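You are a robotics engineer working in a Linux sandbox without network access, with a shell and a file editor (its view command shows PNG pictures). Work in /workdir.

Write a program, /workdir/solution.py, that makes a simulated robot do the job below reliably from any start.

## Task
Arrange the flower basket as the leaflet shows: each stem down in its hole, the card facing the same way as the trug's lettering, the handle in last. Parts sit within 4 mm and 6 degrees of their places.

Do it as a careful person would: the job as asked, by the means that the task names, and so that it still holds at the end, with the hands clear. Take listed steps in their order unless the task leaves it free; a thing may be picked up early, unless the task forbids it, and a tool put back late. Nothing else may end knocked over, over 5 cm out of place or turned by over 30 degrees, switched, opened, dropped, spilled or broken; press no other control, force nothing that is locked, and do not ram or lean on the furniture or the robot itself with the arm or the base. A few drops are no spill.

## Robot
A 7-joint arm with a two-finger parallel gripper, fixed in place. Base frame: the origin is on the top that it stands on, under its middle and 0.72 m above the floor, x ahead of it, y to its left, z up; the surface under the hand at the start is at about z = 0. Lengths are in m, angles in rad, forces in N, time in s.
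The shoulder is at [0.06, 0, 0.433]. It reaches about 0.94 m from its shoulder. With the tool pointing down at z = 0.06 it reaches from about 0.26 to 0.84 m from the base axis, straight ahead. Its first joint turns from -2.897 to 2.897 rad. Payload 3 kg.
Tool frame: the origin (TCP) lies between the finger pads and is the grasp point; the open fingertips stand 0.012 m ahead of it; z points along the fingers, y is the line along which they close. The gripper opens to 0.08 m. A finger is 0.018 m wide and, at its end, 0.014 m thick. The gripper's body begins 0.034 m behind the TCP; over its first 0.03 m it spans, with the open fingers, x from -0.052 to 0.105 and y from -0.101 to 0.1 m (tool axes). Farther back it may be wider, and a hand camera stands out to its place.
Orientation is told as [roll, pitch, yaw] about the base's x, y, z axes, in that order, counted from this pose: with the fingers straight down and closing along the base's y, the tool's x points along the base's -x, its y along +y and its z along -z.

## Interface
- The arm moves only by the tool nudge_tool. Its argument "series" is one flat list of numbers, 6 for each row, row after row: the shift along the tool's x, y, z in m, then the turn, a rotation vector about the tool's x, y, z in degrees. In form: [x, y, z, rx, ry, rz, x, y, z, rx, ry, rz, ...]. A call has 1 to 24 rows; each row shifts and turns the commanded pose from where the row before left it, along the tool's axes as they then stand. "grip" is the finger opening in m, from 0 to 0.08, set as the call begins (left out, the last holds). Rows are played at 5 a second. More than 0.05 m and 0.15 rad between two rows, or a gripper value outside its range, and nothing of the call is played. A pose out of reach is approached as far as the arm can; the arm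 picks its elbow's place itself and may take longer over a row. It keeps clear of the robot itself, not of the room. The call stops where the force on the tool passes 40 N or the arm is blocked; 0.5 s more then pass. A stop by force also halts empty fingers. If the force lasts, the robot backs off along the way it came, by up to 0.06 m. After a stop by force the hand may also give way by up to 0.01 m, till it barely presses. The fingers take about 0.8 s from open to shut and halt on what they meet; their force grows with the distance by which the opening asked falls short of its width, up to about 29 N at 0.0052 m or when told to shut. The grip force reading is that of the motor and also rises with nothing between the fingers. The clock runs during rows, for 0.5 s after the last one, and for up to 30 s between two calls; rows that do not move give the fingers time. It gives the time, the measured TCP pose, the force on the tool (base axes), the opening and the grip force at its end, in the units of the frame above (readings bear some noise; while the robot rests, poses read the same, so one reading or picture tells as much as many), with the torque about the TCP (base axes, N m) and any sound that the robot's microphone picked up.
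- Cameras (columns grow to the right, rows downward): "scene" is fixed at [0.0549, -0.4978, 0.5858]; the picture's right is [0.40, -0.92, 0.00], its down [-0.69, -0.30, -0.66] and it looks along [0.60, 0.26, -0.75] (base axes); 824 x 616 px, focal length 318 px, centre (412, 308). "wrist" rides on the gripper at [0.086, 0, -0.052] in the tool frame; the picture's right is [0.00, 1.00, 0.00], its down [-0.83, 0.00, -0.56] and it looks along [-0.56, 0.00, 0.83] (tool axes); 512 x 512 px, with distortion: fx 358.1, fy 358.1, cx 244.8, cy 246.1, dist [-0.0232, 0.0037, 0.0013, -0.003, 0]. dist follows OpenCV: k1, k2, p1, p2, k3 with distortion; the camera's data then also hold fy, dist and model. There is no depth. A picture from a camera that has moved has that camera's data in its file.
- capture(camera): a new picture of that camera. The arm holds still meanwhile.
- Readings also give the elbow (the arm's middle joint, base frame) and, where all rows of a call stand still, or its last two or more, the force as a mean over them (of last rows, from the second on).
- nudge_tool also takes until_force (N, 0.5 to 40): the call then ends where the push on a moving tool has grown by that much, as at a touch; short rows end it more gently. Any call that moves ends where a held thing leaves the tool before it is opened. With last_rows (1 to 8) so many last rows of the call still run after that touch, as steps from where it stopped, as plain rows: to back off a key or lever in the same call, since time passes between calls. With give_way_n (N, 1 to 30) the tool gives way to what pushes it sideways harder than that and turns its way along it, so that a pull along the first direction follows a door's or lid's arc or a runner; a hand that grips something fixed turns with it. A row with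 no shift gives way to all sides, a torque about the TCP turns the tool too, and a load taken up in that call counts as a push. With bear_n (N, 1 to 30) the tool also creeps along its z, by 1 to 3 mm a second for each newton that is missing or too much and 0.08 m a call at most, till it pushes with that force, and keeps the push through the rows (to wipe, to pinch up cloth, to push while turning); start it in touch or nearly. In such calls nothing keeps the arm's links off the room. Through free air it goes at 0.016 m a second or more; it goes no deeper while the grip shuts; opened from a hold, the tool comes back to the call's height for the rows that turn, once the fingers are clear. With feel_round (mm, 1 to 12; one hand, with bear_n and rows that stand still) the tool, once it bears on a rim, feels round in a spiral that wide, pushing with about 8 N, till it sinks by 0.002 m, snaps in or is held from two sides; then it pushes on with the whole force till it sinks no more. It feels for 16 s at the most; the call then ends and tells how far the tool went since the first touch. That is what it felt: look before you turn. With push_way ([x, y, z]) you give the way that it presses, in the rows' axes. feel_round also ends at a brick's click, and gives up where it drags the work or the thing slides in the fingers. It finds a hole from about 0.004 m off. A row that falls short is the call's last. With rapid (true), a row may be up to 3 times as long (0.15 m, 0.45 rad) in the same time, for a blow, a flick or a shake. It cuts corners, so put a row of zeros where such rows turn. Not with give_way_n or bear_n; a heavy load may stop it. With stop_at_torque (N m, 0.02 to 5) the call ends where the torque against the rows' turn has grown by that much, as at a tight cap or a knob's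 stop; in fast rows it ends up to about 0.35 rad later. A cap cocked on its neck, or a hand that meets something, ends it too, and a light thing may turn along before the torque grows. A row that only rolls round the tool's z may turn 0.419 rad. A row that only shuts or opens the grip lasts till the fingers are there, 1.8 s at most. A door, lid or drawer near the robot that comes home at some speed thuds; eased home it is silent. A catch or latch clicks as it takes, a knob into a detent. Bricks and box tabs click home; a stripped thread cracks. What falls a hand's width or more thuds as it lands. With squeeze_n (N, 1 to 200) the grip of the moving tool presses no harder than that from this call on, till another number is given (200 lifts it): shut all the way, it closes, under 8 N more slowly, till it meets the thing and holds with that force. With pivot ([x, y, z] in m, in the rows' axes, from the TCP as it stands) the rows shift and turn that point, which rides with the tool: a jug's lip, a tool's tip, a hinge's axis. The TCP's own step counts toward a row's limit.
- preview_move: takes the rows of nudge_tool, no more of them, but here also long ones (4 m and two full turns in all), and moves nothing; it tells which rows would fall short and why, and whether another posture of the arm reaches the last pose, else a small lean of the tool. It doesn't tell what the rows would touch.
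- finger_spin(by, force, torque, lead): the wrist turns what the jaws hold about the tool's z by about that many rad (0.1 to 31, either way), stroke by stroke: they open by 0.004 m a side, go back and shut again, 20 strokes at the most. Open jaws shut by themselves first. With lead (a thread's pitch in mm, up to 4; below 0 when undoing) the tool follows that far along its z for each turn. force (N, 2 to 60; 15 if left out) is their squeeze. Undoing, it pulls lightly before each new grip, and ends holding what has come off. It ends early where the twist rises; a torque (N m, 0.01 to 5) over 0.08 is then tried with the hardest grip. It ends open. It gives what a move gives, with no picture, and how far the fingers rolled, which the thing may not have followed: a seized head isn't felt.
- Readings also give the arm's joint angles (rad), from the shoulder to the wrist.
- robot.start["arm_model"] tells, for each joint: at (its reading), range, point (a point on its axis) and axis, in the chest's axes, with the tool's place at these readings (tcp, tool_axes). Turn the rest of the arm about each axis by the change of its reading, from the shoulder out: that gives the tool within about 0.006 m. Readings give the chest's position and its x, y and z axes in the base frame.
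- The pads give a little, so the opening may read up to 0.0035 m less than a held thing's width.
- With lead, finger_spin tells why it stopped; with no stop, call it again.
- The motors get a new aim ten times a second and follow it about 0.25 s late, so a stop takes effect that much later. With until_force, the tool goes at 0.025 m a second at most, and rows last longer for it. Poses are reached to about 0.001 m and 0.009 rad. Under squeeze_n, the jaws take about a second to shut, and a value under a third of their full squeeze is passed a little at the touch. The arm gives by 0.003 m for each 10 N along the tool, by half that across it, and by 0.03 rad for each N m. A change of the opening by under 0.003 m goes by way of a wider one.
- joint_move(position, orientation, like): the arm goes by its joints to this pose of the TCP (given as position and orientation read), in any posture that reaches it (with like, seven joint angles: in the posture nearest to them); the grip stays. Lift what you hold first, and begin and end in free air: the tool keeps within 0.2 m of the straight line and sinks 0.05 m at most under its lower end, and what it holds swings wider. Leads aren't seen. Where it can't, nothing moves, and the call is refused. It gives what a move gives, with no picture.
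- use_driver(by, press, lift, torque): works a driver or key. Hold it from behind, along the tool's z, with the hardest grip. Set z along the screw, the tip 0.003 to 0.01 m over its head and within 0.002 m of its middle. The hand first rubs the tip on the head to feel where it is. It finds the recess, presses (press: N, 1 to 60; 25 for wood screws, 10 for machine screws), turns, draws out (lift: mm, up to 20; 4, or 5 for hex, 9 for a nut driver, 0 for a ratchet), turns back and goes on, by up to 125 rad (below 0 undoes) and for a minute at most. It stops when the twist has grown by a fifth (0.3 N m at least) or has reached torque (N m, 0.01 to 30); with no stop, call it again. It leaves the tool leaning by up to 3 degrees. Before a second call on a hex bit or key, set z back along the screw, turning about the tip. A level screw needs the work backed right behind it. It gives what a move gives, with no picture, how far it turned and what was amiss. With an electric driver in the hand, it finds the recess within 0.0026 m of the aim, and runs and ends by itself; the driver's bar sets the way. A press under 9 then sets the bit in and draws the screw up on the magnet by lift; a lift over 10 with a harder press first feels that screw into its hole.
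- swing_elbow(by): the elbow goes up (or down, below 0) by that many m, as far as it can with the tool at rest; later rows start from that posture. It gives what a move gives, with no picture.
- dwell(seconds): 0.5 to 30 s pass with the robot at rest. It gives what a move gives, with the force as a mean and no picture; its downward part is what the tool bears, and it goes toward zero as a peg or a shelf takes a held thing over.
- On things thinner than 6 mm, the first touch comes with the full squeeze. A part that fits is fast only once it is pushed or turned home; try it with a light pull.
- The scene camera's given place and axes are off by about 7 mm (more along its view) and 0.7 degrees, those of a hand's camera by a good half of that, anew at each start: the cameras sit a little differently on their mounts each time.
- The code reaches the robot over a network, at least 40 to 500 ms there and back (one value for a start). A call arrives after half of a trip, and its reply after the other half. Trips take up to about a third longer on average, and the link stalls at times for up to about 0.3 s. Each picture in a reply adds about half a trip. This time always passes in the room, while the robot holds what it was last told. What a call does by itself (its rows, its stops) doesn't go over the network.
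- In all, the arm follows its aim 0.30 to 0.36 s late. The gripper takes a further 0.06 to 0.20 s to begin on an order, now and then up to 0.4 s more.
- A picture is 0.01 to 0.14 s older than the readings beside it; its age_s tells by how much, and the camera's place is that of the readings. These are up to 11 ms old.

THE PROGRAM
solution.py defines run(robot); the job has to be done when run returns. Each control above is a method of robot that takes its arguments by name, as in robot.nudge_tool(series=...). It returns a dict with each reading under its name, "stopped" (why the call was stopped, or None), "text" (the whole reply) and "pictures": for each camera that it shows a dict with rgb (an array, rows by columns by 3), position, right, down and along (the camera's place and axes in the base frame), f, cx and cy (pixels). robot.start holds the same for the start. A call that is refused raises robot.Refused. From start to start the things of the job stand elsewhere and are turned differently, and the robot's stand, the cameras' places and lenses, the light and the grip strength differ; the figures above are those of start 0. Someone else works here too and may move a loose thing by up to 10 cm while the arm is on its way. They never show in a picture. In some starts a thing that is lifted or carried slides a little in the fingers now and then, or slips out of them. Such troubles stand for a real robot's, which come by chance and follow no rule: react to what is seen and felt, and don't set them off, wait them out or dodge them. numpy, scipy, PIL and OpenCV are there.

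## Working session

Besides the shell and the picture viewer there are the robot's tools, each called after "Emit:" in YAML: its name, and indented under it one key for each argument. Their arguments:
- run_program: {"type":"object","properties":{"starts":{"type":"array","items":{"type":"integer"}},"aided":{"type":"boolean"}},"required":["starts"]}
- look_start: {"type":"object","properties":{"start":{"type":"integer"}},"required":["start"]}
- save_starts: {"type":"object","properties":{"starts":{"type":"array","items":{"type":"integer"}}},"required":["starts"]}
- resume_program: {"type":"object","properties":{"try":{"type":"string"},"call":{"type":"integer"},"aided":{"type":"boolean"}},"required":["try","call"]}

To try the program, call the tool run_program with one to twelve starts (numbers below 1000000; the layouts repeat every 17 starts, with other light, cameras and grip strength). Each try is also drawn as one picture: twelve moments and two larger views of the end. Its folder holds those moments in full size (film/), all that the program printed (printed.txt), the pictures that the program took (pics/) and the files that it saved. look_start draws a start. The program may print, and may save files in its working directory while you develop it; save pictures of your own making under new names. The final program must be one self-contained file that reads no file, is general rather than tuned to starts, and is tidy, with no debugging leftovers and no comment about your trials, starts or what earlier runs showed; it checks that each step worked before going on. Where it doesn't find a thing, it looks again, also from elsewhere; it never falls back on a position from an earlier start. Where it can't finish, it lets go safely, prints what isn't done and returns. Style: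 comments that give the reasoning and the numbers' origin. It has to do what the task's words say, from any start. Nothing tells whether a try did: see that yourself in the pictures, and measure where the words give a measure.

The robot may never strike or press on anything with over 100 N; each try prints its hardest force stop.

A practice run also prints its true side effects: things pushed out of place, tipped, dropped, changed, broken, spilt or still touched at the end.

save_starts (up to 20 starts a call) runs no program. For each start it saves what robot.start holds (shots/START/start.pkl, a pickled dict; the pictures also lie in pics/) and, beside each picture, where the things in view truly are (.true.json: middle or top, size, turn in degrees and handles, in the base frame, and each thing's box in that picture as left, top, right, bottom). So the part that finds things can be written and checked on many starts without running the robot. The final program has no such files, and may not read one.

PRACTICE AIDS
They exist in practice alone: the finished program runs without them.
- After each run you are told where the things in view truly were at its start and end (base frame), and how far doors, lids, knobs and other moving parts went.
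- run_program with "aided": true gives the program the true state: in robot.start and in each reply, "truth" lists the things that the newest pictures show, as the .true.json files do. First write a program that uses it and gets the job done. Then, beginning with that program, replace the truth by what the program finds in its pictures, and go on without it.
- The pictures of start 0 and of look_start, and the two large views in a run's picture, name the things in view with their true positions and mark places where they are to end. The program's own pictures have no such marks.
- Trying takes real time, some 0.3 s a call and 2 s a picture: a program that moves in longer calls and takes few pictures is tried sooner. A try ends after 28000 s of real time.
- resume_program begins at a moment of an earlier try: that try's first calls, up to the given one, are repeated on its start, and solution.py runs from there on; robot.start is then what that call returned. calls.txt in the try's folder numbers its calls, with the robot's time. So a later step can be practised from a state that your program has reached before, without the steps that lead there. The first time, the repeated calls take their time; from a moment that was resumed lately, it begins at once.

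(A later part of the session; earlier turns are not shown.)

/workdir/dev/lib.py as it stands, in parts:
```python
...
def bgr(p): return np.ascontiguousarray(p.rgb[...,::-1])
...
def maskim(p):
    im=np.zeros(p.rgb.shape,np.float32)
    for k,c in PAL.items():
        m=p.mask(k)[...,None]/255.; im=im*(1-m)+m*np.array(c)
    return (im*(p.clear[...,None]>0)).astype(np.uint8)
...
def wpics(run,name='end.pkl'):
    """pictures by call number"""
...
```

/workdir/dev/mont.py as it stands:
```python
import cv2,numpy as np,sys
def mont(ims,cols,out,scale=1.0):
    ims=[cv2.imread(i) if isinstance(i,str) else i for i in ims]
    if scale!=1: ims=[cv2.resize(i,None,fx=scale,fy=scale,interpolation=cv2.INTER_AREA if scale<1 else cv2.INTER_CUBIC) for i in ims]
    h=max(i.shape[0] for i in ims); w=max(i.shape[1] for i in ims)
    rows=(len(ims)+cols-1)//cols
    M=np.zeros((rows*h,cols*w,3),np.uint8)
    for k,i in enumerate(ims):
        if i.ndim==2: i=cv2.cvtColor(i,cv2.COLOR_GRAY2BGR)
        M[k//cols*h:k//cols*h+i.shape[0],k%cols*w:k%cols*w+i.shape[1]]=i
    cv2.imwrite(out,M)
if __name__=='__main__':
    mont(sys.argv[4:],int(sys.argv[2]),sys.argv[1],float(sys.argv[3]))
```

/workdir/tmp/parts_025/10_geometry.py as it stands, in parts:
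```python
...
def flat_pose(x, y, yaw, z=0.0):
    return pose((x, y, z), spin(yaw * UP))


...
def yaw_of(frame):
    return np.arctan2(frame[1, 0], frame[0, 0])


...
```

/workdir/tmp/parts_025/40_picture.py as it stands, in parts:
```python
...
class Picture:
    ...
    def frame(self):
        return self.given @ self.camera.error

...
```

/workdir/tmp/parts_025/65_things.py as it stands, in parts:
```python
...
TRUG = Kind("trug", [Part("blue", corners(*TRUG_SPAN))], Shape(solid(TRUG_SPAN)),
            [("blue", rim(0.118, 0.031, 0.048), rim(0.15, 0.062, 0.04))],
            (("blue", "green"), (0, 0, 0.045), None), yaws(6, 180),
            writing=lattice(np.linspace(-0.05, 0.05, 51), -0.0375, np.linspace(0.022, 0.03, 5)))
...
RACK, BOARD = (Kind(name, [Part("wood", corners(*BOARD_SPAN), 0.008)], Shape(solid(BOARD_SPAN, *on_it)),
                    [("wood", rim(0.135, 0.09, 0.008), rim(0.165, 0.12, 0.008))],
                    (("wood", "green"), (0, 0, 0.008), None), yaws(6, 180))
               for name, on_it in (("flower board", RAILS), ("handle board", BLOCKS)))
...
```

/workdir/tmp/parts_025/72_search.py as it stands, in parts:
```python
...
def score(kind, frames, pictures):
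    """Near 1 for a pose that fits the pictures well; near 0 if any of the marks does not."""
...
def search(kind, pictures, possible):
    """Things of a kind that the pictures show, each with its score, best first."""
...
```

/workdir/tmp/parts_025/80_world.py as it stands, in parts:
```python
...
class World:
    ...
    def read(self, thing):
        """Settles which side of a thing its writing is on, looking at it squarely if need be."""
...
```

```bash
cd /workdir; cat parts/65_things* parts/70_fit*
```

```text
# ---------------------------------------------------------------------------------------------
# The things of the job. Their measures were taken from calibrated pictures of the hand's camera.
# ---------------------------------------------------------------------------------------------

# A convex piece of one colour; its outline is checked every spacing m and counts by trust.
Part = namedtuple("Part", "colour points spacing trust", defaults=(0.004, 1.0))


@dataclass(eq=False)
class Kind:
    name: str
    parts: list        # what a fit sees
    shape: Shape       # what the hand keeps off
    marks: list        # for a search: each a colour, points that have it, and points that do not
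    anchor: tuple      # where a search begins: colours, point, and radius (None: stands flat)
    turns: np.ndarray  # the orientations that a search tries
    end_on: tuple = (1, 0, 0)  # how badly it shows from along each of its axes
    writing: list = ()         # points on its writing: 2 mm apart along it, five across
    drum: tuple = None         # a flower's head: from z, to z, radius


@dataclass(eq=False)
class Thing:
    kind: Kind
    frame: np.ndarray

    def shape(self, frame=None):
        frame = self.frame if frame is None else frame
        boxes, balls = self.kind.shape
        return Shape([(frame @ own, half) for own, half in boxes], carry_balls(frame, balls))

    def balls(self, tool):
        """The thing as balls in a tool's axes; each box is filled with them."""
        balls = [self.kind.shape.balls[::2]]
        for frame, half in self.kind.shape.boxes:
            radius = np.clip(half.min(), 0.003, 0.01)
            inner = lattice(*[np.linspace(-each, each, int(1.2 * each / radius) + 2)
                              for each in np.maximum(half - radius, 0)])
            balls.append(np.column_stack([carry(frame, inner), np.full(len(inner), radius)]))
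        return carry_balls(inverse(tool) @ self.frame, np.concatenate(balls))

    @property
    def upright(self):
        return self.frame[2, 2] > 0.7

    @property
    def anchor(self):
        return carry(self.frame, self.kind.anchor[1])

    @property
    def points(self):
        return carry(self.frame, np.concatenate([part.points for part in self.kind.parts]))

    @property
    def middle(self):
        return (self.points.min(0) + self.points.max(0)) / 2


def lattice(xs, ys, zs):
    return np.array(list(itertools.product(*map(np.atleast_1d, (xs, ys, zs)))), float)


def corners(low, high, bevel=0.0):
    middle, half = np.add(low, high) / 2, np.subtract(high, low) / 2
    insets = bevel * (1 - np.eye(3)) if bevel else np.zeros((1, 3))
    return (middle + lattice(*[(-1, 1)] * 3) * (half - insets[:, None])).reshape(-1, 3)


def lathe(*profile, count=20):
    """Rings round the z axis, each given as (z, radius) in mm."""
    ring = heading(np.arange(count) * 2 * np.pi / count)
    return np.concatenate([z * UP + radius * ring for z, radius in profile]) / 1000


def tube(start, end, radius):
    first, second = across(unit(np.subtract(end, start)))
    ring = lathe((0, 1000 * radius), count=12)[:, :2] @ np.array([first, second])
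    return np.concatenate([start + ring, end + ring])


def stem(length):
    """A flower's stem or the card's pick: 3.9 mm thick, with a round tip."""
    return lathe((0.4, 1), (2, 1.95), (length, 1.95), count=12)


def rim(half_x, half_y, z):
    """Points round a rectangle."""
    return np.concatenate([lattice(half_x * np.linspace(-0.85, 0.85, 5), (-half_y, half_y), z),
                           lattice((-half_x, half_x), half_y * np.linspace(-0.7, 0.7, 3), z)])


def solid(*spans):
    return [box(np.eye(4), low, high) for low, high in spans]


def yaws(step, whole=360):
    return spin(np.radians(np.arange(0, whole, step))[:, None] * UP)


def leaning(step):
    """The ways in which a flat thing may stand, lie, or lean on something."""
    return np.concatenate([yaws(step, 180)] + [yaws(step) @ spin((tilt, 0, 0)) for tilt in np.radians((25, 48, 70, 90))])


STEM = 0.002

# The trug: origin under its middle, x along it, the lettering on its -y side.
TRUG_SPAN = (-0.1255, -0.0375, 0), (0.1255, 0.0375, 0.05)
TRUG = Kind("trug", [Part("blue", corners(*TRUG_SPAN))], Shape(solid(TRUG_SPAN)),
            [("blue", rim(0.118, 0.031, 0.048), rim(0.15, 0.062, 0.04))],
            (("blue", "green"), (0, 0, 0.045), None), yaws(6, 180),
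            writing=lattice(np.linspace(-0.05, 0.05, 51), -0.0375, np.linspace(0.022, 0.03, 5)))
TRUG_FLOOR = 0.012

# The brick: origin under its middle, x along it; five holes in each of two rows.
BRICK_SPAN = (-0.1, -0.027, 0), (0.1, 0.027, 0.058)
BRICK = Kind("brick", [Part("green", corners(*BRICK_SPAN, 0.0012))], Shape(solid(BRICK_SPAN)),
             [("green", rim(0.092, 0.02, 0.05), rim(0.125, 0.052, 0.045))],
             (("green",), (0, 0, 0.05), None), yaws(6, 180))
BRICK_TOP, HOLE_PITCH, HOLE_ROW, HOLE_DEPTH = 0.058, 0.04, 0.016, 0.028

# The two boards: origin under the middle; the flowers' one has three rails, the other three blocks.
BOARD_TOP = 0.008
BOARD_SPAN = (-0.145, -0.1, 0), (0.145, 0.1, BOARD_TOP)
RAILS = [((-half, y - 0.012, 0), (half, y + 0.012, 0.034))
         for half, y in ((0.117, -0.06), (0.117, 0.01), (0.062, 0.075))]
BLOCKS = [((x - 0.013, y - 0.013, 0), (x + 0.013, y + 0.013, 0.036))
          for x, y in ((-0.113, 0.07), (0.113, 0.07), (0, 0.023))]
RACK, BOARD = (Kind(name, [Part("wood", corners(*BOARD_SPAN), 0.008)], Shape(solid(BOARD_SPAN, *on_it)),
                    [("wood", rim(0.135, 0.09, 0.008), rim(0.165, 0.12, 0.008))],
                    (("wood", "green"), (0, 0, 0.008), None), yaws(6, 180))
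               for name, on_it in (("flower board", RAILS), ("handle board", BLOCKS)))

# The leaflet: origin under the middle of its front foot, y toward the wall. It leans back.
LEAFLET_LEAN, LEAFLET_HALF, LEAFLET_HEIGHT, LEAFLET_DEPTH = 0.468, 0.21, 0.297, 0.193
SHEET, _ALONG = pose(rotation=spin((-LEAFLET_LEAN, 0, 0))), np.linspace(-0.2, 0.2, 12)
LEAFLET = Kind(
    "leaflet", [Part("pale", carry(SHEET, lattice((-LEAFLET_HALF, LEAFLET_HALF), 0, (0, LEAFLET_HEIGHT))), 0.008)],
    Shape([box(SHEET, (-LEAFLET_HALF, -0.003, 0), (LEAFLET_HALF, 0.1, LEAFLET_HEIGHT + 0.003))]),
    [("pale", carry(SHEET, lattice(_ALONG, 0, 0.01)), lattice(_ALONG, -0.015, 0)),
     *[("pale", *(carry(SHEET, lattice(side * x, 0, (0.015, 0.035, 0.055, 0.075))) for x in (0.198, 0.235)))
       for side in (-1, 1)]],
    (("pale",), (0, 0.006, 0.012), None), yaws(2))

# The handle: origin between the tips of its legs, x along its bar, z up.
LEG_X, BAR_Z, CANE, WRAP, WRAP_HALF, BEND = 0.113, 0.195, 0.005, 0.007, 0.036, 0.06
_ANGLES = np.linspace(0, np.pi / 2, 5)
_HALF_ARCH = np.array([(LEG_X, 0, 0.028), (LEG_X, 0, 0.08), *np.column_stack(
    [LEG_X - BEND + BEND * np.cos(_ANGLES), 0 * _ANGLES, BAR_Z - BEND + BEND * np.sin(_ANGLES)]),
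    (WRAP_HALF, 0, BAR_Z)])
CANES = [(a * (side, 1, 1), b * (side, 1, 1)) for side in (-1, 1) for a, b in zip(_HALF_ARCH, _HALF_ARCH[1:])]
TIPS = [(np.array((x, 0, 0)), np.array((x, 0, 0.028))) for x in (-LEG_X, LEG_X)]
_WRAP = (-WRAP_HALF, 0, BAR_Z), (WRAP_HALF, 0, BAR_Z)
HANDLE = Kind(
    "handle", [Part("purple", tube(*_WRAP, WRAP), 0.002)] + [Part("wood", tube(a, b, CANE)) for a, b in CANES],
    Shape(balls=np.concatenate([rod(*_WRAP, WRAP)] + [rod(a, b, CANE + 0.001) for a, b in CANES + TIPS])),
    [("purple", lattice(np.linspace(-0.03, 0.03, 7), 0, BAR_Z),
      np.concatenate([lattice((-0.048, 0.048), 0, BAR_Z), lattice(0, (-0.02, 0.02), BAR_Z)])),
     ("wood", np.array([(a + b) / 2 for a, b in CANES]), lattice((-0.14, 0.14), 0, (0.1, 0.17)))],
    (("purple",), (0, 0, BAR_Z), 0.018), leaning(3), end_on=(1.5, 0, 1.5))

# The card: origin at the tip of its pick, z up, the print on its -y side.
CARD_SPAN = (-0.02, -0.0026, 0.0455), (0.02, 0, 0.074)
CARD = Kind(
    "card", [Part("card", corners(*CARD_SPAN), 0.002), Part("wood", stem(45.5), 0.003)],
    Shape(solid(CARD_SPAN), rod((0, 0, STEM), (0, 0, 0.045), STEM)),
    [("card", lattice((-0.016, -0.009, 0.009, 0.016), -0.0013, (0.048, 0.06, 0.07)),
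      np.concatenate([lattice((-0.028, 0.028), 0, (0.05, 0.068)), lattice((-0.012, 0.012), 0, (0.034, 0.084))])),
     ("wood", lattice(0, 0, (0.01, 0.02, 0.03, 0.038)), np.zeros((0, 3)))],
    (("card",), (0, 0, 0.06), 0.017), leaning(6), end_on=(1.5, 0, 2),
    writing=lattice(np.linspace(-0.012, 0.012, 13), -0.0013, (0.052, 0.055, 0.062, 0.065, 0.068)))

# Flowers: origin at the stem's tip, z toward the head. A search tries 1500 even directions.
_RISE = np.linspace(-0.9999, 0.9999, 1500)
_AXES = heading(np.arange(1500) * 2.39996) * np.sqrt(1 - _RISE[:, None] ** 2) + _RISE[:, None] * UP
ANY_AXIS = spin(unit(np.cross(UP, _AXES)) * np.arccos(_RISE)[:, None])


def flower(name, colours, calyx, head, drum):
    """A flower from the (z, radius) profiles of its calyx and its head, in mm. To the touch the
    head is a drum, given as (from z, to z, radius)."""
    neck, (widest, radius) = calyx[0][0], max(head, key=lambda ring: ring[1])
    middle = (head[0][0] + head[-1][0]) / 2
    parts = [Part("green", stem(neck), 0.002),
             Part(colours[0], lathe(*head), 0.002, 0.15), Part("green", lathe(*calyx), 0.002, 0.15)]
    along = np.linspace(3, calyx[-1][0], 12)
    inner = [(z, 0.7 * r) for z, r in head[1:] if r > 0.6 * radius]
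    marks = [(colours[0], lathe(*inner, count=6), lathe((widest, 1.4 * radius + 6), count=8)),
             ("green", lattice(0, 0, along / 1000), lathe((along[3], 12), (along[6], 12), count=5))]
    balls = [rod((0, 0, STEM), (0, 0, neck / 1000), STEM)]
    low, high, wide = drum
    for z, r in calyx + [(z, wide) for z in np.linspace(low + 3, high - 3, (high - low) // 6)]:
        ring = lathe((z, max(r - 3, 0)), count=int(max(1, 1.3 * (r - 3))))
        balls.append(np.column_stack([ring, np.full(len(ring), 0.003)]))
    return Kind(name, parts, Shape(balls=np.concatenate(balls)), marks,
                (colours, (0, 0, middle / 1000), max(radius, 14) / 1000), ANY_AXIS, end_on=(0, 0, 2),
                drum=np.array(drum) / 1000)


_ROSE = ([(46.5, 4), (51, 7)], [(52.5, 8), (56, 12), (60, 14.5), (66, 14), (69.5, 10.3), (71, 4)],
         (54, 72, 15))
RED_ROSE, PINK_ROSE = flower("red rose", ("red",), *_ROSE), flower("pink rose", ("pink",), *_ROSE)
DAISY = flower("daisy", ("pale", "yellow"), [(86.5, 4.5), (93, 7)],
               [(94, 5), (97, 13), (102, 19.5), (105, 18)], (95, 108, 20))
SUNFLOWER = flower("sunflower", ("yellow",), [(120.5, 4.5), (127, 7)],
                   [(128, 7), (131, 17), (136, 26.3), (138.5, 25)], (129, 142, 27))
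LAVENDER = flower("lavender", ("purple",), [(87, 2.1), (89, 2.1)],
                  [(89, 3), (93, 7.4), (103, 7.1), (112, 6.7), (121, 6.1), (130, 5.3), (138, 4.6),
                   (142.5, 2.5)], (90, 145, 7))
ROSES = (RED_ROSE, PINK_ROSE)


def lying(kind, point, yaw, floor=0.0, tip_floor=0.0):
    """A flower that lies with its head at a point and its stem trailing behind a heading; its x
    points down. With no floor for the tip it balances level on its head, as roses do."""
    low, high, radius = kind.drum
    rise = 0 if tip_floor is None else np.arctan((floor + radius - tip_floor - STEM) / (low - STEM))
    rotation = spin(yaw * UP) @ spin((0, np.pi / 2 - rise, 0))
    head = (point[0], point[1], floor + radius * np.cos(rise) + (high - low) / 2 * np.sin(rise))
    return pose(head, rotation) @ pose((0, 0, -(low + high) / 2))


# ---------------------------------------------------------------------------------------------
# Fitting a thing's outline to pictures.
# ---------------------------------------------------------------------------------------------


def outline(parts, frame, picture):
    """Points along the outline of a thing as a picture sees it, each with a second point a
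    little farther along, and with the index of its part."""
    hulls, found = [], []
    for index, part in enumerate(parts):
        points = carry(frame, part.points)
        local = (points - picture.eye) @ picture.frame[:3, :3]
        if local[:, 2].min() < 0.008:
            continue
        plane = local[:, :2] / local[:, 2:]
        order = cv2.convexHull(plane.astype(np.float32), returnPoints=False)[:, 0]
        ring = np.append(order, order[0])
        sides = np.diff(plane[ring], axis=0)
        outward = unit(sides[:, ::-1] * (1, -1))
        hulls.append((outward, (outward * plane[order]).sum(1)))
        steps = np.diff(points[ring], axis=0)
        run = np.concatenate([[0], np.cumsum(norm(steps))])
        at = np.arange(part.spacing / 2, run[-1], part.spacing)
        side = np.searchsorted(run, at) - 1
        along = unit(steps)[side]
        found.append((points[order][side] + along * (at - run[side])[:, None], along, index))
    result = [(np.zeros((0, 3)), np.zeros((0, 3)), np.zeros(0, int))]
    for own, (points, along, index) in enumerate(found):
        local = (points - picture.eye) @ picture.frame[:3, :3]
        free = np.ones(len(points), bool)
        for outward, limits in hulls[:own] + hulls[own + 1:]:
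            free &= (local[:, :2] / local[:, 2:] @ outward.T - limits).max(1) > 0.5 / picture.focal
        result.append((points[free], points[free] + 0.001 * along[free], np.full(free.sum(), index)))
    return [np.concatenate(column) for column in zip(*result)]


def edges(parts, frame, picture, reach, screens):
    """Looks across a thing's outline, by reach m or 2 pixels at least, for where its colour ends.
    Gives the outline's points, how fast each one's pixel goes outward as the point moves
    (pixels a metre), how far out the edge lies (pixels), and how sure that is (0: no edge, below
    0: behind one of the screens)."""
    points, ahead, which = outline(parts, frame, picture)
    pixels = picture.pixels(points)
    seen = picture.shows(pixels)
    points, pixels, which = points[seen], pixels[seen], which[seen]
    if not len(points):
        return points, points, np.zeros(0), np.zeros(0)
    along = unit(picture.pixels(ahead[seen]) - pixels)
    outward = along[:, ::-1] * (1, -1)
    slopes = (picture.pixels(points[:, None] + 1e-4 * np.eye(3)) - pixels[:, None]) @ outward[..., None]
    span = np.clip(reach * picture.scale(points), 2, 30)[:, None]
    steps = np.arange(-np.ceil(span.max()) - 4, np.ceil(span.max()) + 4.1, 0.5)
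    lines = pixels[:, None] + steps[:, None] * outward[:, None]
    fit = np.zeros(lines.shape[:2])
    for index in np.unique(which):
        own = which == index
        fit[own] = picture.sample(picture.mask(parts[index].colour), lines[own])
        if parts[index].colour == "card":
            # In the shade it is hardly paler than the board, so it is also told by being of one
            # shade all round, and unlike what is behind it. Grain changes a shade by about 5 %.
            shades = np.log(picture.sample(picture.rgb, lines[own]) + 0.02)
            like_face = ramp(-norm(shades - np.median(shades[:, :4], (0, 1))), -0.15, 0.1)
            fit[own] = np.maximum(fit[own], like_face) * ramp(norm(shades - shades[:, -4:].mean(1)[:, None]), 0.15, 0.1)
    drop = ndimage.correlate1d(fit, np.array([1, 1, 1, 1, 1, 0, -1, -1, -1, -1, -1]) / 5)
    drop *= (np.abs(steps) <= span) & ndimage.minimum_filter1d(picture.shows(lines), 9)
    best = (drop * (1 - 0.4 * (steps / span) ** 2)).argmax(1)
    # The colour's end is only good to a pixel; the steepest change near it is good to a fifth.
    strip = sum(picture.sample(picture.rgb, lines + shift * along[:, None]) for shift in (-1, 0, 1))
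    change = (ndimage.gaussian_filter1d(np.sqrt(strip), 1.2, axis=1, order=1) ** 2).sum(-1)
    offset = steps[best]
    for width in (1.5, 1.0, 1.0):
        near = change * np.exp(-0.5 * ((steps - offset[:, None]) / width) ** 2) + 1e-12
        offset = near @ steps / near.sum(1)
    sure = ramp(drop[np.arange(len(best)), best], 0.45, 0.4)
    sure[screens.hides(picture.eye[None], points)[0]] = -1
    return points, slopes[..., 0] / 1e-4, offset, sure * np.array([part.trust for part in parts])[which]


def nudged(frame, step):
    return frame @ pose(step[:3], spin(step[3:]))


# A thing, its pictures, how far its pose may be off along and about the axes of a pivot that is
# given in its own frame, and the obstacles that may hide parts of it.
Fit = namedtuple("Fit", "thing pictures doubts pivot screens", defaults=(np.eye(4), Obstacles([])))
# The share of a thing's outline in view that was found, and the share of all that is in view.
Match = namedtuple("Match", "found in_view")
# How far from an outline its edges are looked for, round by round.
REACHES = (0.012, 0.008, 0.005, 0.003, 0.002, 0.001, 0.001)
# The doubts of a thing that stands flat at a known height, and of one that may lie any way.
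FLAT, LOOSE = (0.02, 0.02, 1e-5, 1e-5, 1e-5, 0.2), (0.01, 0.01, 0.01, 0.15, 0.15, 0.15)


def fit_outlines(jobs, reaches, camera=None):
    """Moves things, and if a camera is given its mounting error too, till outlines and edges
    agree. Returns a Match for each."""
    # The data sheet's figures for a hand's camera: 4 mm and 0.4 degrees.
    doubts = [job.doubts for job in jobs] + [(0.004,) * 3 + (0.007,) * 3] * (camera is not None)
    firmness, moved = 1 / np.concatenate(doubts) ** 2, np.zeros(6 * len(doubts))
    for reach in reaches:
        rows, offsets, sures, spans, owners = [np.zeros((0, len(moved)))], [], [], [], []
        for index, (thing, pictures, _, pivot, screens) in enumerate(jobs):
            for picture in pictures:
                points, slopes, offset, sure = edges(thing.kind.parts, thing.frame, picture, reach, screens)
                row = np.zeros((len(points), len(doubts), 6))
                riders = [(index, thing.frame @ pivot, 1)] + [(-1, picture.frame, -1)] * (camera is not None)
                for slot, frame, sign in riders:
                    turning = np.cross(points - frame[:3, 3], slopes)
                    row[:, slot] = sign * np.hstack([slopes @ frame[:3, :3], turning @ frame[:3, :3]])
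                rows.append(row.reshape(len(points), len(moved)))
                offsets += list(offset)
                sures += list(sure)
                spans += list(np.maximum(reach * picture.scale(points), 2))
                owners += [index] * len(points)
        rows, offsets, sures, spans, owners = np.concatenate(rows), *map(np.array, (offsets, sures, spans, owners))
        step = np.zeros_like(moved)
        for share in (0.6, 0.45, 0.3, 0.3):  # edges far from the others' consensus count less and less
            # Neighbouring edges err alike, so six of them count as one that is good to a pixel.
            weights = np.maximum(sures, 0) / 6 / (1 + ((offsets - rows @ step) / (share * spans)) ** 2) ** 2
            step = np.linalg.solve(rows.T * weights @ rows + np.diag(firmness),
                                   rows.T * weights @ offsets - firmness * moved)
        moved += step
        for job, own in zip(jobs, step.reshape(-1, 6)):
            job.thing.frame = nudged(job.thing.frame @ job.pivot, own) @ inverse(job.pivot)
        if camera is not None:
            camera.error = nudged(camera.error, step[-6:])
    agree = (sures > 0) & (np.abs(offsets - rows @ step) < 0.7 * spans)
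    counts = [[each[owners == index].sum() for each in (agree, sures >= 0, sures < 2)] for index in range(len(jobs))]
    return [Match(found / max(shown, 12), shown / max(total, 1)) for found, shown, total in counts]
```

```bash
cd /workdir; export OMP_NUM_THREADS=1; cat > tmp/h1.py <<'E'
exec(open('/workdir/dev/lib.py').read())
P,W=wpics('025_start74')
print(list(P))
b=[t for t in W['things'] if t.kind is BOARD][0]
print([t.kind.name for t in W['things']])
print([(t['name'],t['centre'],t['yaw']) for t in W['truth']])
mont([bgr(p) for p in P.values()],4,'/workdir/tmp/a.png')
E
python3 tmp/h1.py
```

```text
[4, 6, 9, 12, 14, 17, 19, 23, 26]
['flower board', 'handle board']
[('blue wooden trug', [0.388, -0.034, 0.025], -139.0), ('green foam brick', [0.462, -0.111, 0.029], 54.0), ('red chenille rose', [0.484, 0.255, 0.015], -25.0), ('red chenille rose', [0.542, 0.317, 0.015], -85.0), ('pink chenille rose', [0.458, 0.155, 0.023], 53.0), ('pink chenille rose', [0.341, 0.057, 0.015], 45.0), ('white chenille daisy', [0.713, 0.35, 0.012], -122.0), ('white chenille daisy', [0.758, 0.288, 0.016], 103.0), ('chenille lavender sprig', [0.727, 0.152, 0.081], -137.0), ('chenille lavender sprig', [0.651, 0.085, 0.081], -137.0), ('chenille sunflower', [0.556, 0.029, 0.015], 86.0), ('greeting card pick', [0.121, -0.236, 0.045], -136.0), ('cane handle', [0.154, -0.27, 0.109], -136.0), ('handle board', [0.105, -0.22, 0.018], -136.0), ('flower board', [0.639, 0.173, 0.017], -137.0), ('basket leaflet', [0.674, -0.13, 0.133], -136.0)]
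```

View /workdir/tmp/a.png

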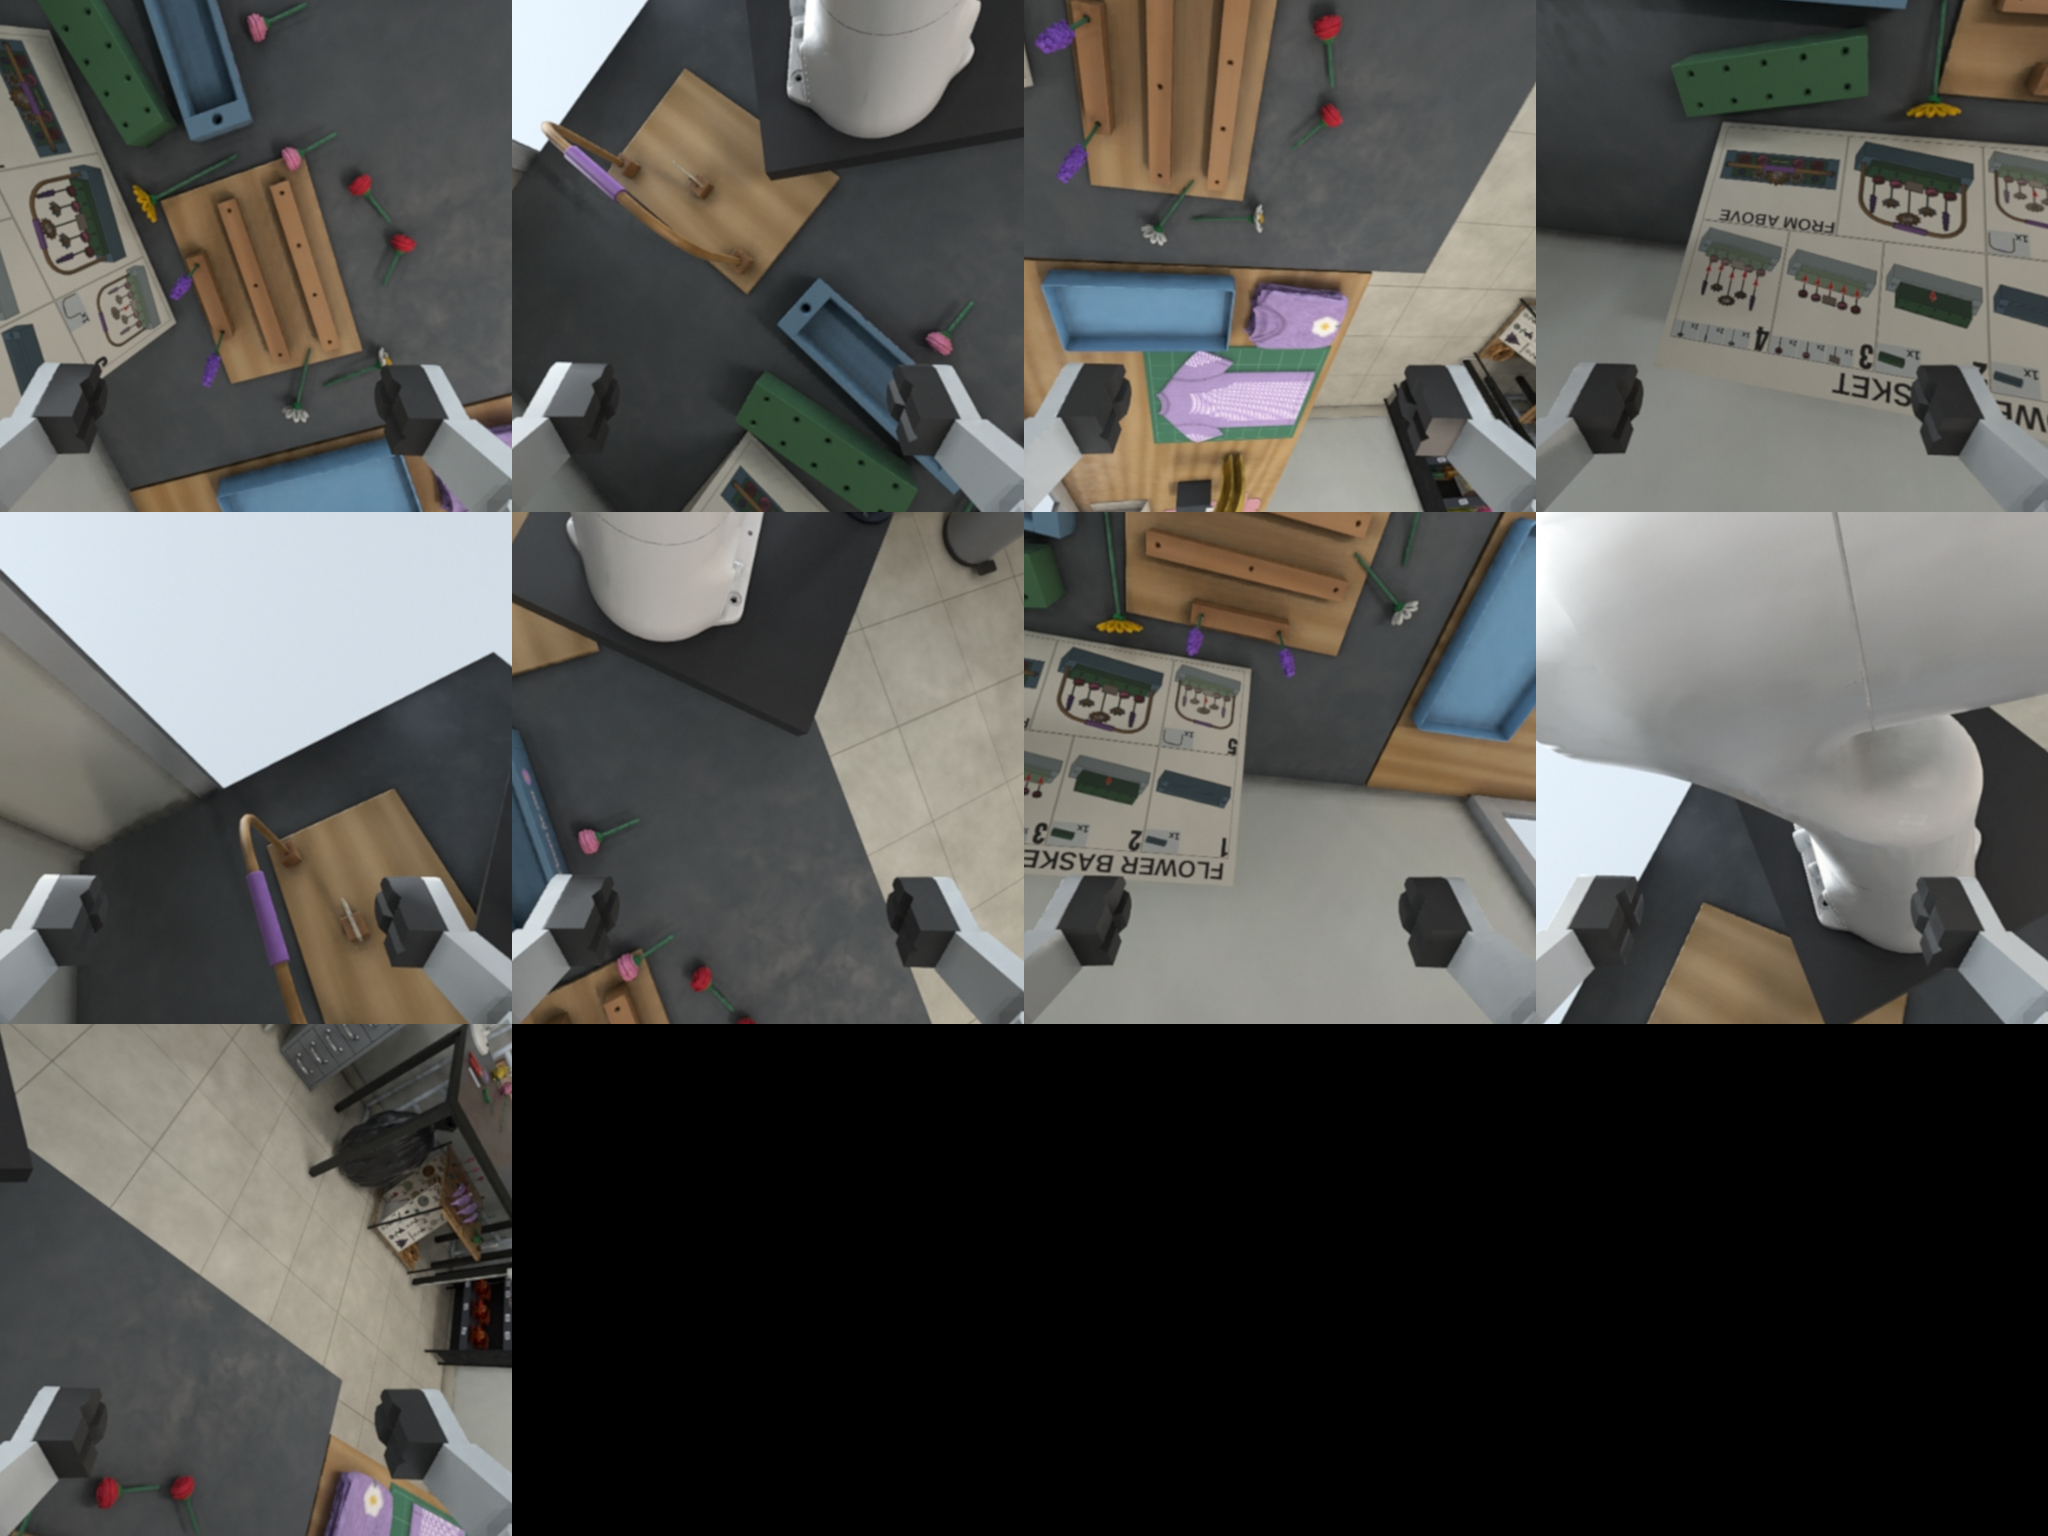

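```bash
cd /workdir; export OMP_NUM_THREADS=1; cat parts/40_picture.py parts/50_table.py parts/60_look.py; cat > tmp/h1.py <<'E'
exec(open('/workdir/dev/lib.py').read())
P,W=wpics('025_start74')
pics=list(P.values())
print(pics[0].camera.balance)
for f,t in search(TRUG,pics,off_stand): print(f,t.frame[:3,3],np.degrees(yaw_of(t.frame)))
print(score(TRUG,flat_pose(0.388,-0.034,np.radians(-139),0),pics))
mont([maskim(p) for p in pics[:4]]+[bgr(p) for p in pics[:4]],4,'/workdir/tmp/a.png')
E
python3 tmp/h1.py
```

```text
# ---------------------------------------------------------------------------------------------
# Pictures: where their pixels look, and what colour they are.
# ---------------------------------------------------------------------------------------------

# Hue, how far it may be off, and the least and most saturation of each material, read from
# pictures with the colour cast taken out. The table and the walls stay under 0.1 of saturation.
COLOURS = {"blue": (205, 18, 0.16, 2), "green": (120, 66, 0.05, 2), "wood": (28, 13, 0.25, 0.78),
           "yellow": (44, 12, 0.62, 2), "purple": (272, 24, 0.20, 2), "pink": (334, 14, 0.20, 0.58),
           "red": (353, 11, 0.55, 2)}


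def ramp(values, level, width):
    """Goes from 0 to 1 as values pass level, over width."""
    return np.clip((values - level) / width + 0.5, 0, 1)


class Camera:
    """What is learnt about one camera in this run: its colour cast and its mounting error."""

    def __init__(self):
        self.error, self.balance = np.eye(4), None

    def learn_colours(self, rgb):
        """Takes the darker greys of a picture for the table."""
        pixels = rgb[::4, ::4].reshape(-1, 3) + 1.0
        top = pixels.max(1)
        grey = pixels[(pixels.min(1) > 0.72 * top) & (top > 30)]
        grey = grey[grey[:, 1] < 1.5 * np.percentile(grey[:, 1], 15)]
        self.balance = np.median(grey[:, 1:2] / grey, 0)


class Picture:
    """A picture with its lens's distortion taken out."""

    def __init__(self, data, camera):
        self.camera, self.focal, self.masks = camera, data["f"], {}
        self.lens = np.array([[data["f"], 0, data["cx"]], [0, data.get("fy", data["f"]), data["cy"]], [0, 0, 1]])
        axes = np.column_stack([data["right"], data["down"], data["along"]])
        self.given = pose(data["position"], Rotation.from_matrix(axes).as_matrix())
        rgb = np.ascontiguousarray(data["rgb"], np.uint8)
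        source = cv2.initUndistortRectifyMap(self.lens, np.array(data.get("dist", np.zeros(5)), float),
                                             None, self.lens, rgb.shape[1::-1], cv2.CV_32FC1)
        self.rgb = cv2.remap(rgb, *source, cv2.INTER_CUBIC, borderMode=cv2.BORDER_REPLICATE)
        self.clear = np.full(rgb.shape[:2], 255, np.uint8)  # 0 where the fingers are
        if camera.balance is None:
            camera.learn_colours(self.rgb)

    @property
    def frame(self):
        return self.given @ self.camera.error

    @property
    def eye(self):
        return self.frame[:3, 3]

    def pixels(self, points):
        """Where points fall in the picture; outside it if they are behind the camera."""
        frame = self.frame
        scaled = self.lens @ frame[:3, :3].T @ (np.reshape(points, (-1, 3)) - frame[:3, 3]).T
        pixels = np.where(scaled[2] > 0.005, scaled[:2] / np.maximum(scaled[2], 0.005), -1000)
        return np.clip(pixels, -3000, 3000).T.reshape(np.shape(points)[:-1] + (2,))

    def rays(self, pixels):
        scaled = np.column_stack([pixels, np.ones(len(pixels))])
        return unit(scaled @ np.linalg.inv(self.lens).T) @ self.frame[:3, :3].T

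    def scale(self, points):
        """Pixels to a metre at these points."""
        return self.focal / np.maximum((points - self.eye) @ self.frame[:3, 2], 0.01)

    def blank(self, points):
        """Leaves out the part of the picture that a convex body covers, with 4 pixels to spare."""
        along = self.frame[:3, 2]
        ahead = points + np.maximum(0.01 - (points - self.eye) @ along, 0)[:, None] * along
        hull = cv2.convexHull(self.pixels(ahead).round().astype(np.int32))
        cv2.fillConvexPoly(self.clear, hull, 0)
        cv2.polylines(self.clear, [hull], True, 0, 8)

    def shows(self, pixels):
        return self.sample(self.clear, pixels) > 0.99

    @staticmethod
    def sample(image, pixels):
        """An image's values between its pixels, with 255 as 1; 0 outside it."""
        count = pixels.size // 2
        rows = np.zeros((count // 4096 + 1, min(count + 1, 4096), 2), np.float32)  # remap's size limit
        rows.reshape(-1, 2)[:count] = pixels.reshape(-1, 2)
        values = cv2.remap(image, rows, None, cv2.INTER_LINEAR).reshape(-1, *image.shape[2:])
        return values[:count].reshape(pixels.shape[:-1] + image.shape[2:]) / np.float32(255)

    def balanced(self):
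        """The picture without its colour cast, smoothed just enough to quiet the grain."""
        return cv2.GaussianBlur(self.rgb * self.camera.balance.astype(np.float32), (0, 0), 0.7) + 3

    def mask(self, colour):
        """How well each pixel fits a colour, from 0 to 255."""
        if not self.masks:
            rgb = self.balanced()
            hue, saturation, value = cv2.split(cv2.cvtColor(rgb, cv2.COLOR_RGB2HSV))
            fits = {name: ramp(-np.abs((hue - middle + 180) % 360 - 180), -off, 6)
                    * ramp(saturation, least, 0.1) * ramp(-saturation, -most, 0.1)
                    for name, (middle, off, least, most) in COLOURS.items()}
            # A thin stem blurs into its ground. Grey, wood and the trug's blue all have their
            # green halfway between their red and blue, so any more than that is the stem's.
            fits["green"] *= ramp(1 - (rgb[..., 0] + rgb[..., 2]) / (2 * rgb[..., 1]), 0.11, 0.1)
            # The light varies more than twofold over the table, so paper and petals are told by
            # being greyish and brighter than what is round them, or by lying on wood. In the shade
            # the card takes on the board's colour, up to a saturation of 0.31; wood's is over 0.4.
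            around = cv2.blur(cv2.erode(cv2.blur(value, (7, 7)), np.ones((15, 15))), (51, 51))
            bright = ramp(value / around + 0.5 * cv2.blur(fits["wood"], (41, 41)), 1.5, 0.3)
            for name, most in (("pale", 0.3), ("card", 0.355)):
                fits[name] = bright * ramp(-saturation, -most, 0.07) * (1 - fits["blue"]) * (1 - fits["green"])
            self.masks = {name: (255 * fit).astype(np.uint8) for name, fit in fits.items()}
        return self.masks[colour]

# ---------------------------------------------------------------------------------------------
# A first, rough map: where on the table there are things at all.
# ---------------------------------------------------------------------------------------------

CELL = 0.01
_LINE = np.arange(-1.1, 1.1, CELL)
GROUND = np.stack([*np.meshgrid(_LINE, _LINE, indexing="ij"), np.zeros((len(_LINE),) * 2)], -1)


def disc(radius):
    return cv2.getStructuringElement(cv2.MORPH_ELLIPSE, (2 * radius + 1,) * 2)


def coloured_ground(picture):
    """The cells of GROUND under big coloured things that have dark, grey table round them.
    That leaves out the leaflet's prints and whatever lies on the wooden table next door."""
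    places = GROUND + 0.02 * UP
    pixels, way = picture.pixels(places), picture.eye - places
    seen = picture.shows(pixels) & (norm(way[..., :2]) < 2.2 * way[..., 2]) & (norm(GROUND) < 1.0)
    _, saturation, value = cv2.split(cv2.cvtColor(255 * picture.sample(picture.balanced(), pixels), cv2.COLOR_RGB2HSV))
    coloured = seen & (saturation > 0.27) & (value > 20)
    labels, count = ndimage.label(cv2.morphologyEx(coloured.astype(np.uint8), cv2.MORPH_OPEN, disc(2)))
    found = np.zeros_like(seen)
    for index in range(1, count + 1):
        blob = (labels == index).astype(np.uint8)
        rim = seen & (cv2.dilate(blob, disc(4)) > cv2.dilate(blob, disc(1)))
        dark = (saturation[rim] < 0.27) & (value[rim] < 1.1 * np.percentile(value[blob > 0], 80))
        if 0.007 < blob.sum() * CELL ** 2 < 0.25 and dark.sum() > 0.58 * rim.sum():
            found |= blob > 0
    return found


def fence(corners):
    """Walls round the convex hull of places known to be inside the room."""
    hull = cv2.convexHull(np.asarray(corners, np.float32)[:, :2].copy())
    hull = cv2.approxPolyDP(hull, 0.015, True)[:, 0].astype(float)
    walls = []
    for a, b in zip(hull, np.roll(hull, -1, 0)):
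        out = unit((b[1] - a[1], a[0] - b[0]))
        out *= np.sign(out @ (a - hull.mean(0)))
        walls.append(box(flat_pose(*a, np.arctan2(out[1], out[0])), (0, -3, -1), (1, 3, 2)))
    return Shape(walls)



# ---------------------------------------------------------------------------------------------
# Looking: bringing the hand's camera to where it sees a place.
# ---------------------------------------------------------------------------------------------


class Eyes:
    """Takes pictures, and keeps those of the hand's camera."""

    def __init__(self, robot, arm):
        self.robot, self.arm, self.pictures = robot, arm, []
        self.wrist, self.scene = Camera(), Camera()
        self.held = []  # the convex parts of what the hand holds, in the tool's axes
        self.first = Picture(robot.start["pictures"]["wrist"], Camera())
        self.mount = inverse(arm.tool) @ self.first.given

    def in_view(self, tool, points):
        """The share of some points that the hand's camera would have in view at a pose."""
        moved = carry(self.first.given @ inverse(tool @ self.mount), points)
        return self.first.shows(self.first.pixels(moved)).mean()

    def overview(self):
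        return Picture(self.robot.capture(camera="scene")["pictures"]["scene"], self.scene)

    def shoot(self):
        return Picture(self.robot.capture(camera="wrist")["pictures"]["wrist"], self.wrist)

    def keep(self, picture):
        """Keeps the picture just taken as one of the table: the fingers and what they hold are left out."""
        fingers = [corners(middle - half, middle + half) for middle, half, _ in zip(*hand_boxes(self.arm.width, body=False))]
        for points in fingers + self.held:
            picture.blank(carry(self.arm.tool, points))
        self.pictures.append(picture)
        return picture

    def snap(self):
        return self.keep(self.shoot())

    def look(self, target, directions, costs, distances, obstacles, height):
        """A picture of target from one of the directions, each with its cost, and from one of the
        distances, the first being best; None if the arm gets to none of them."""
        eyes = target + np.multiply.outer(distances, directions).reshape(-1, 3)
        cost = np.add.outer(0.25 * np.arange(len(distances)), costs).ravel()
        along = unit(target - eyes)
        right = unit(np.cross(along, (0.6, 0.8, 0.01)))
        axes = np.stack([right, np.cross(along, right), along], -1)
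        rolls = spin(np.arange(12)[:, None] * np.pi / 6 * UP)
        tools = (pose(eyes[:, None], axes[:, None] @ rolls) @ inverse(self.mount)).reshape(-1, 4, 4)
        # Poses with the fingers pointing down are the easiest on the arm's wrist.
        cost = np.repeat(cost, len(rolls)) + 0.5 * (1 + tools[:, 2, 2]) \
            + 0.05 * gap_between(self.arm.aim, tools)[1]
        return self.snap() if self.arm.go_to_any(tools, cost, obstacles, height) else None
[1.0299 1.     1.    ]
0.5611971876228471 [0.9625 0.4215 0.    ] 133.596101494084
0.5500195997062324 [ 0.3828 -0.0394  0.    ] 40.70532796001067
0.4768112431208295 [0.9606 0.2976 0.    ] 36.25841446471396
0.8818620831639898
```

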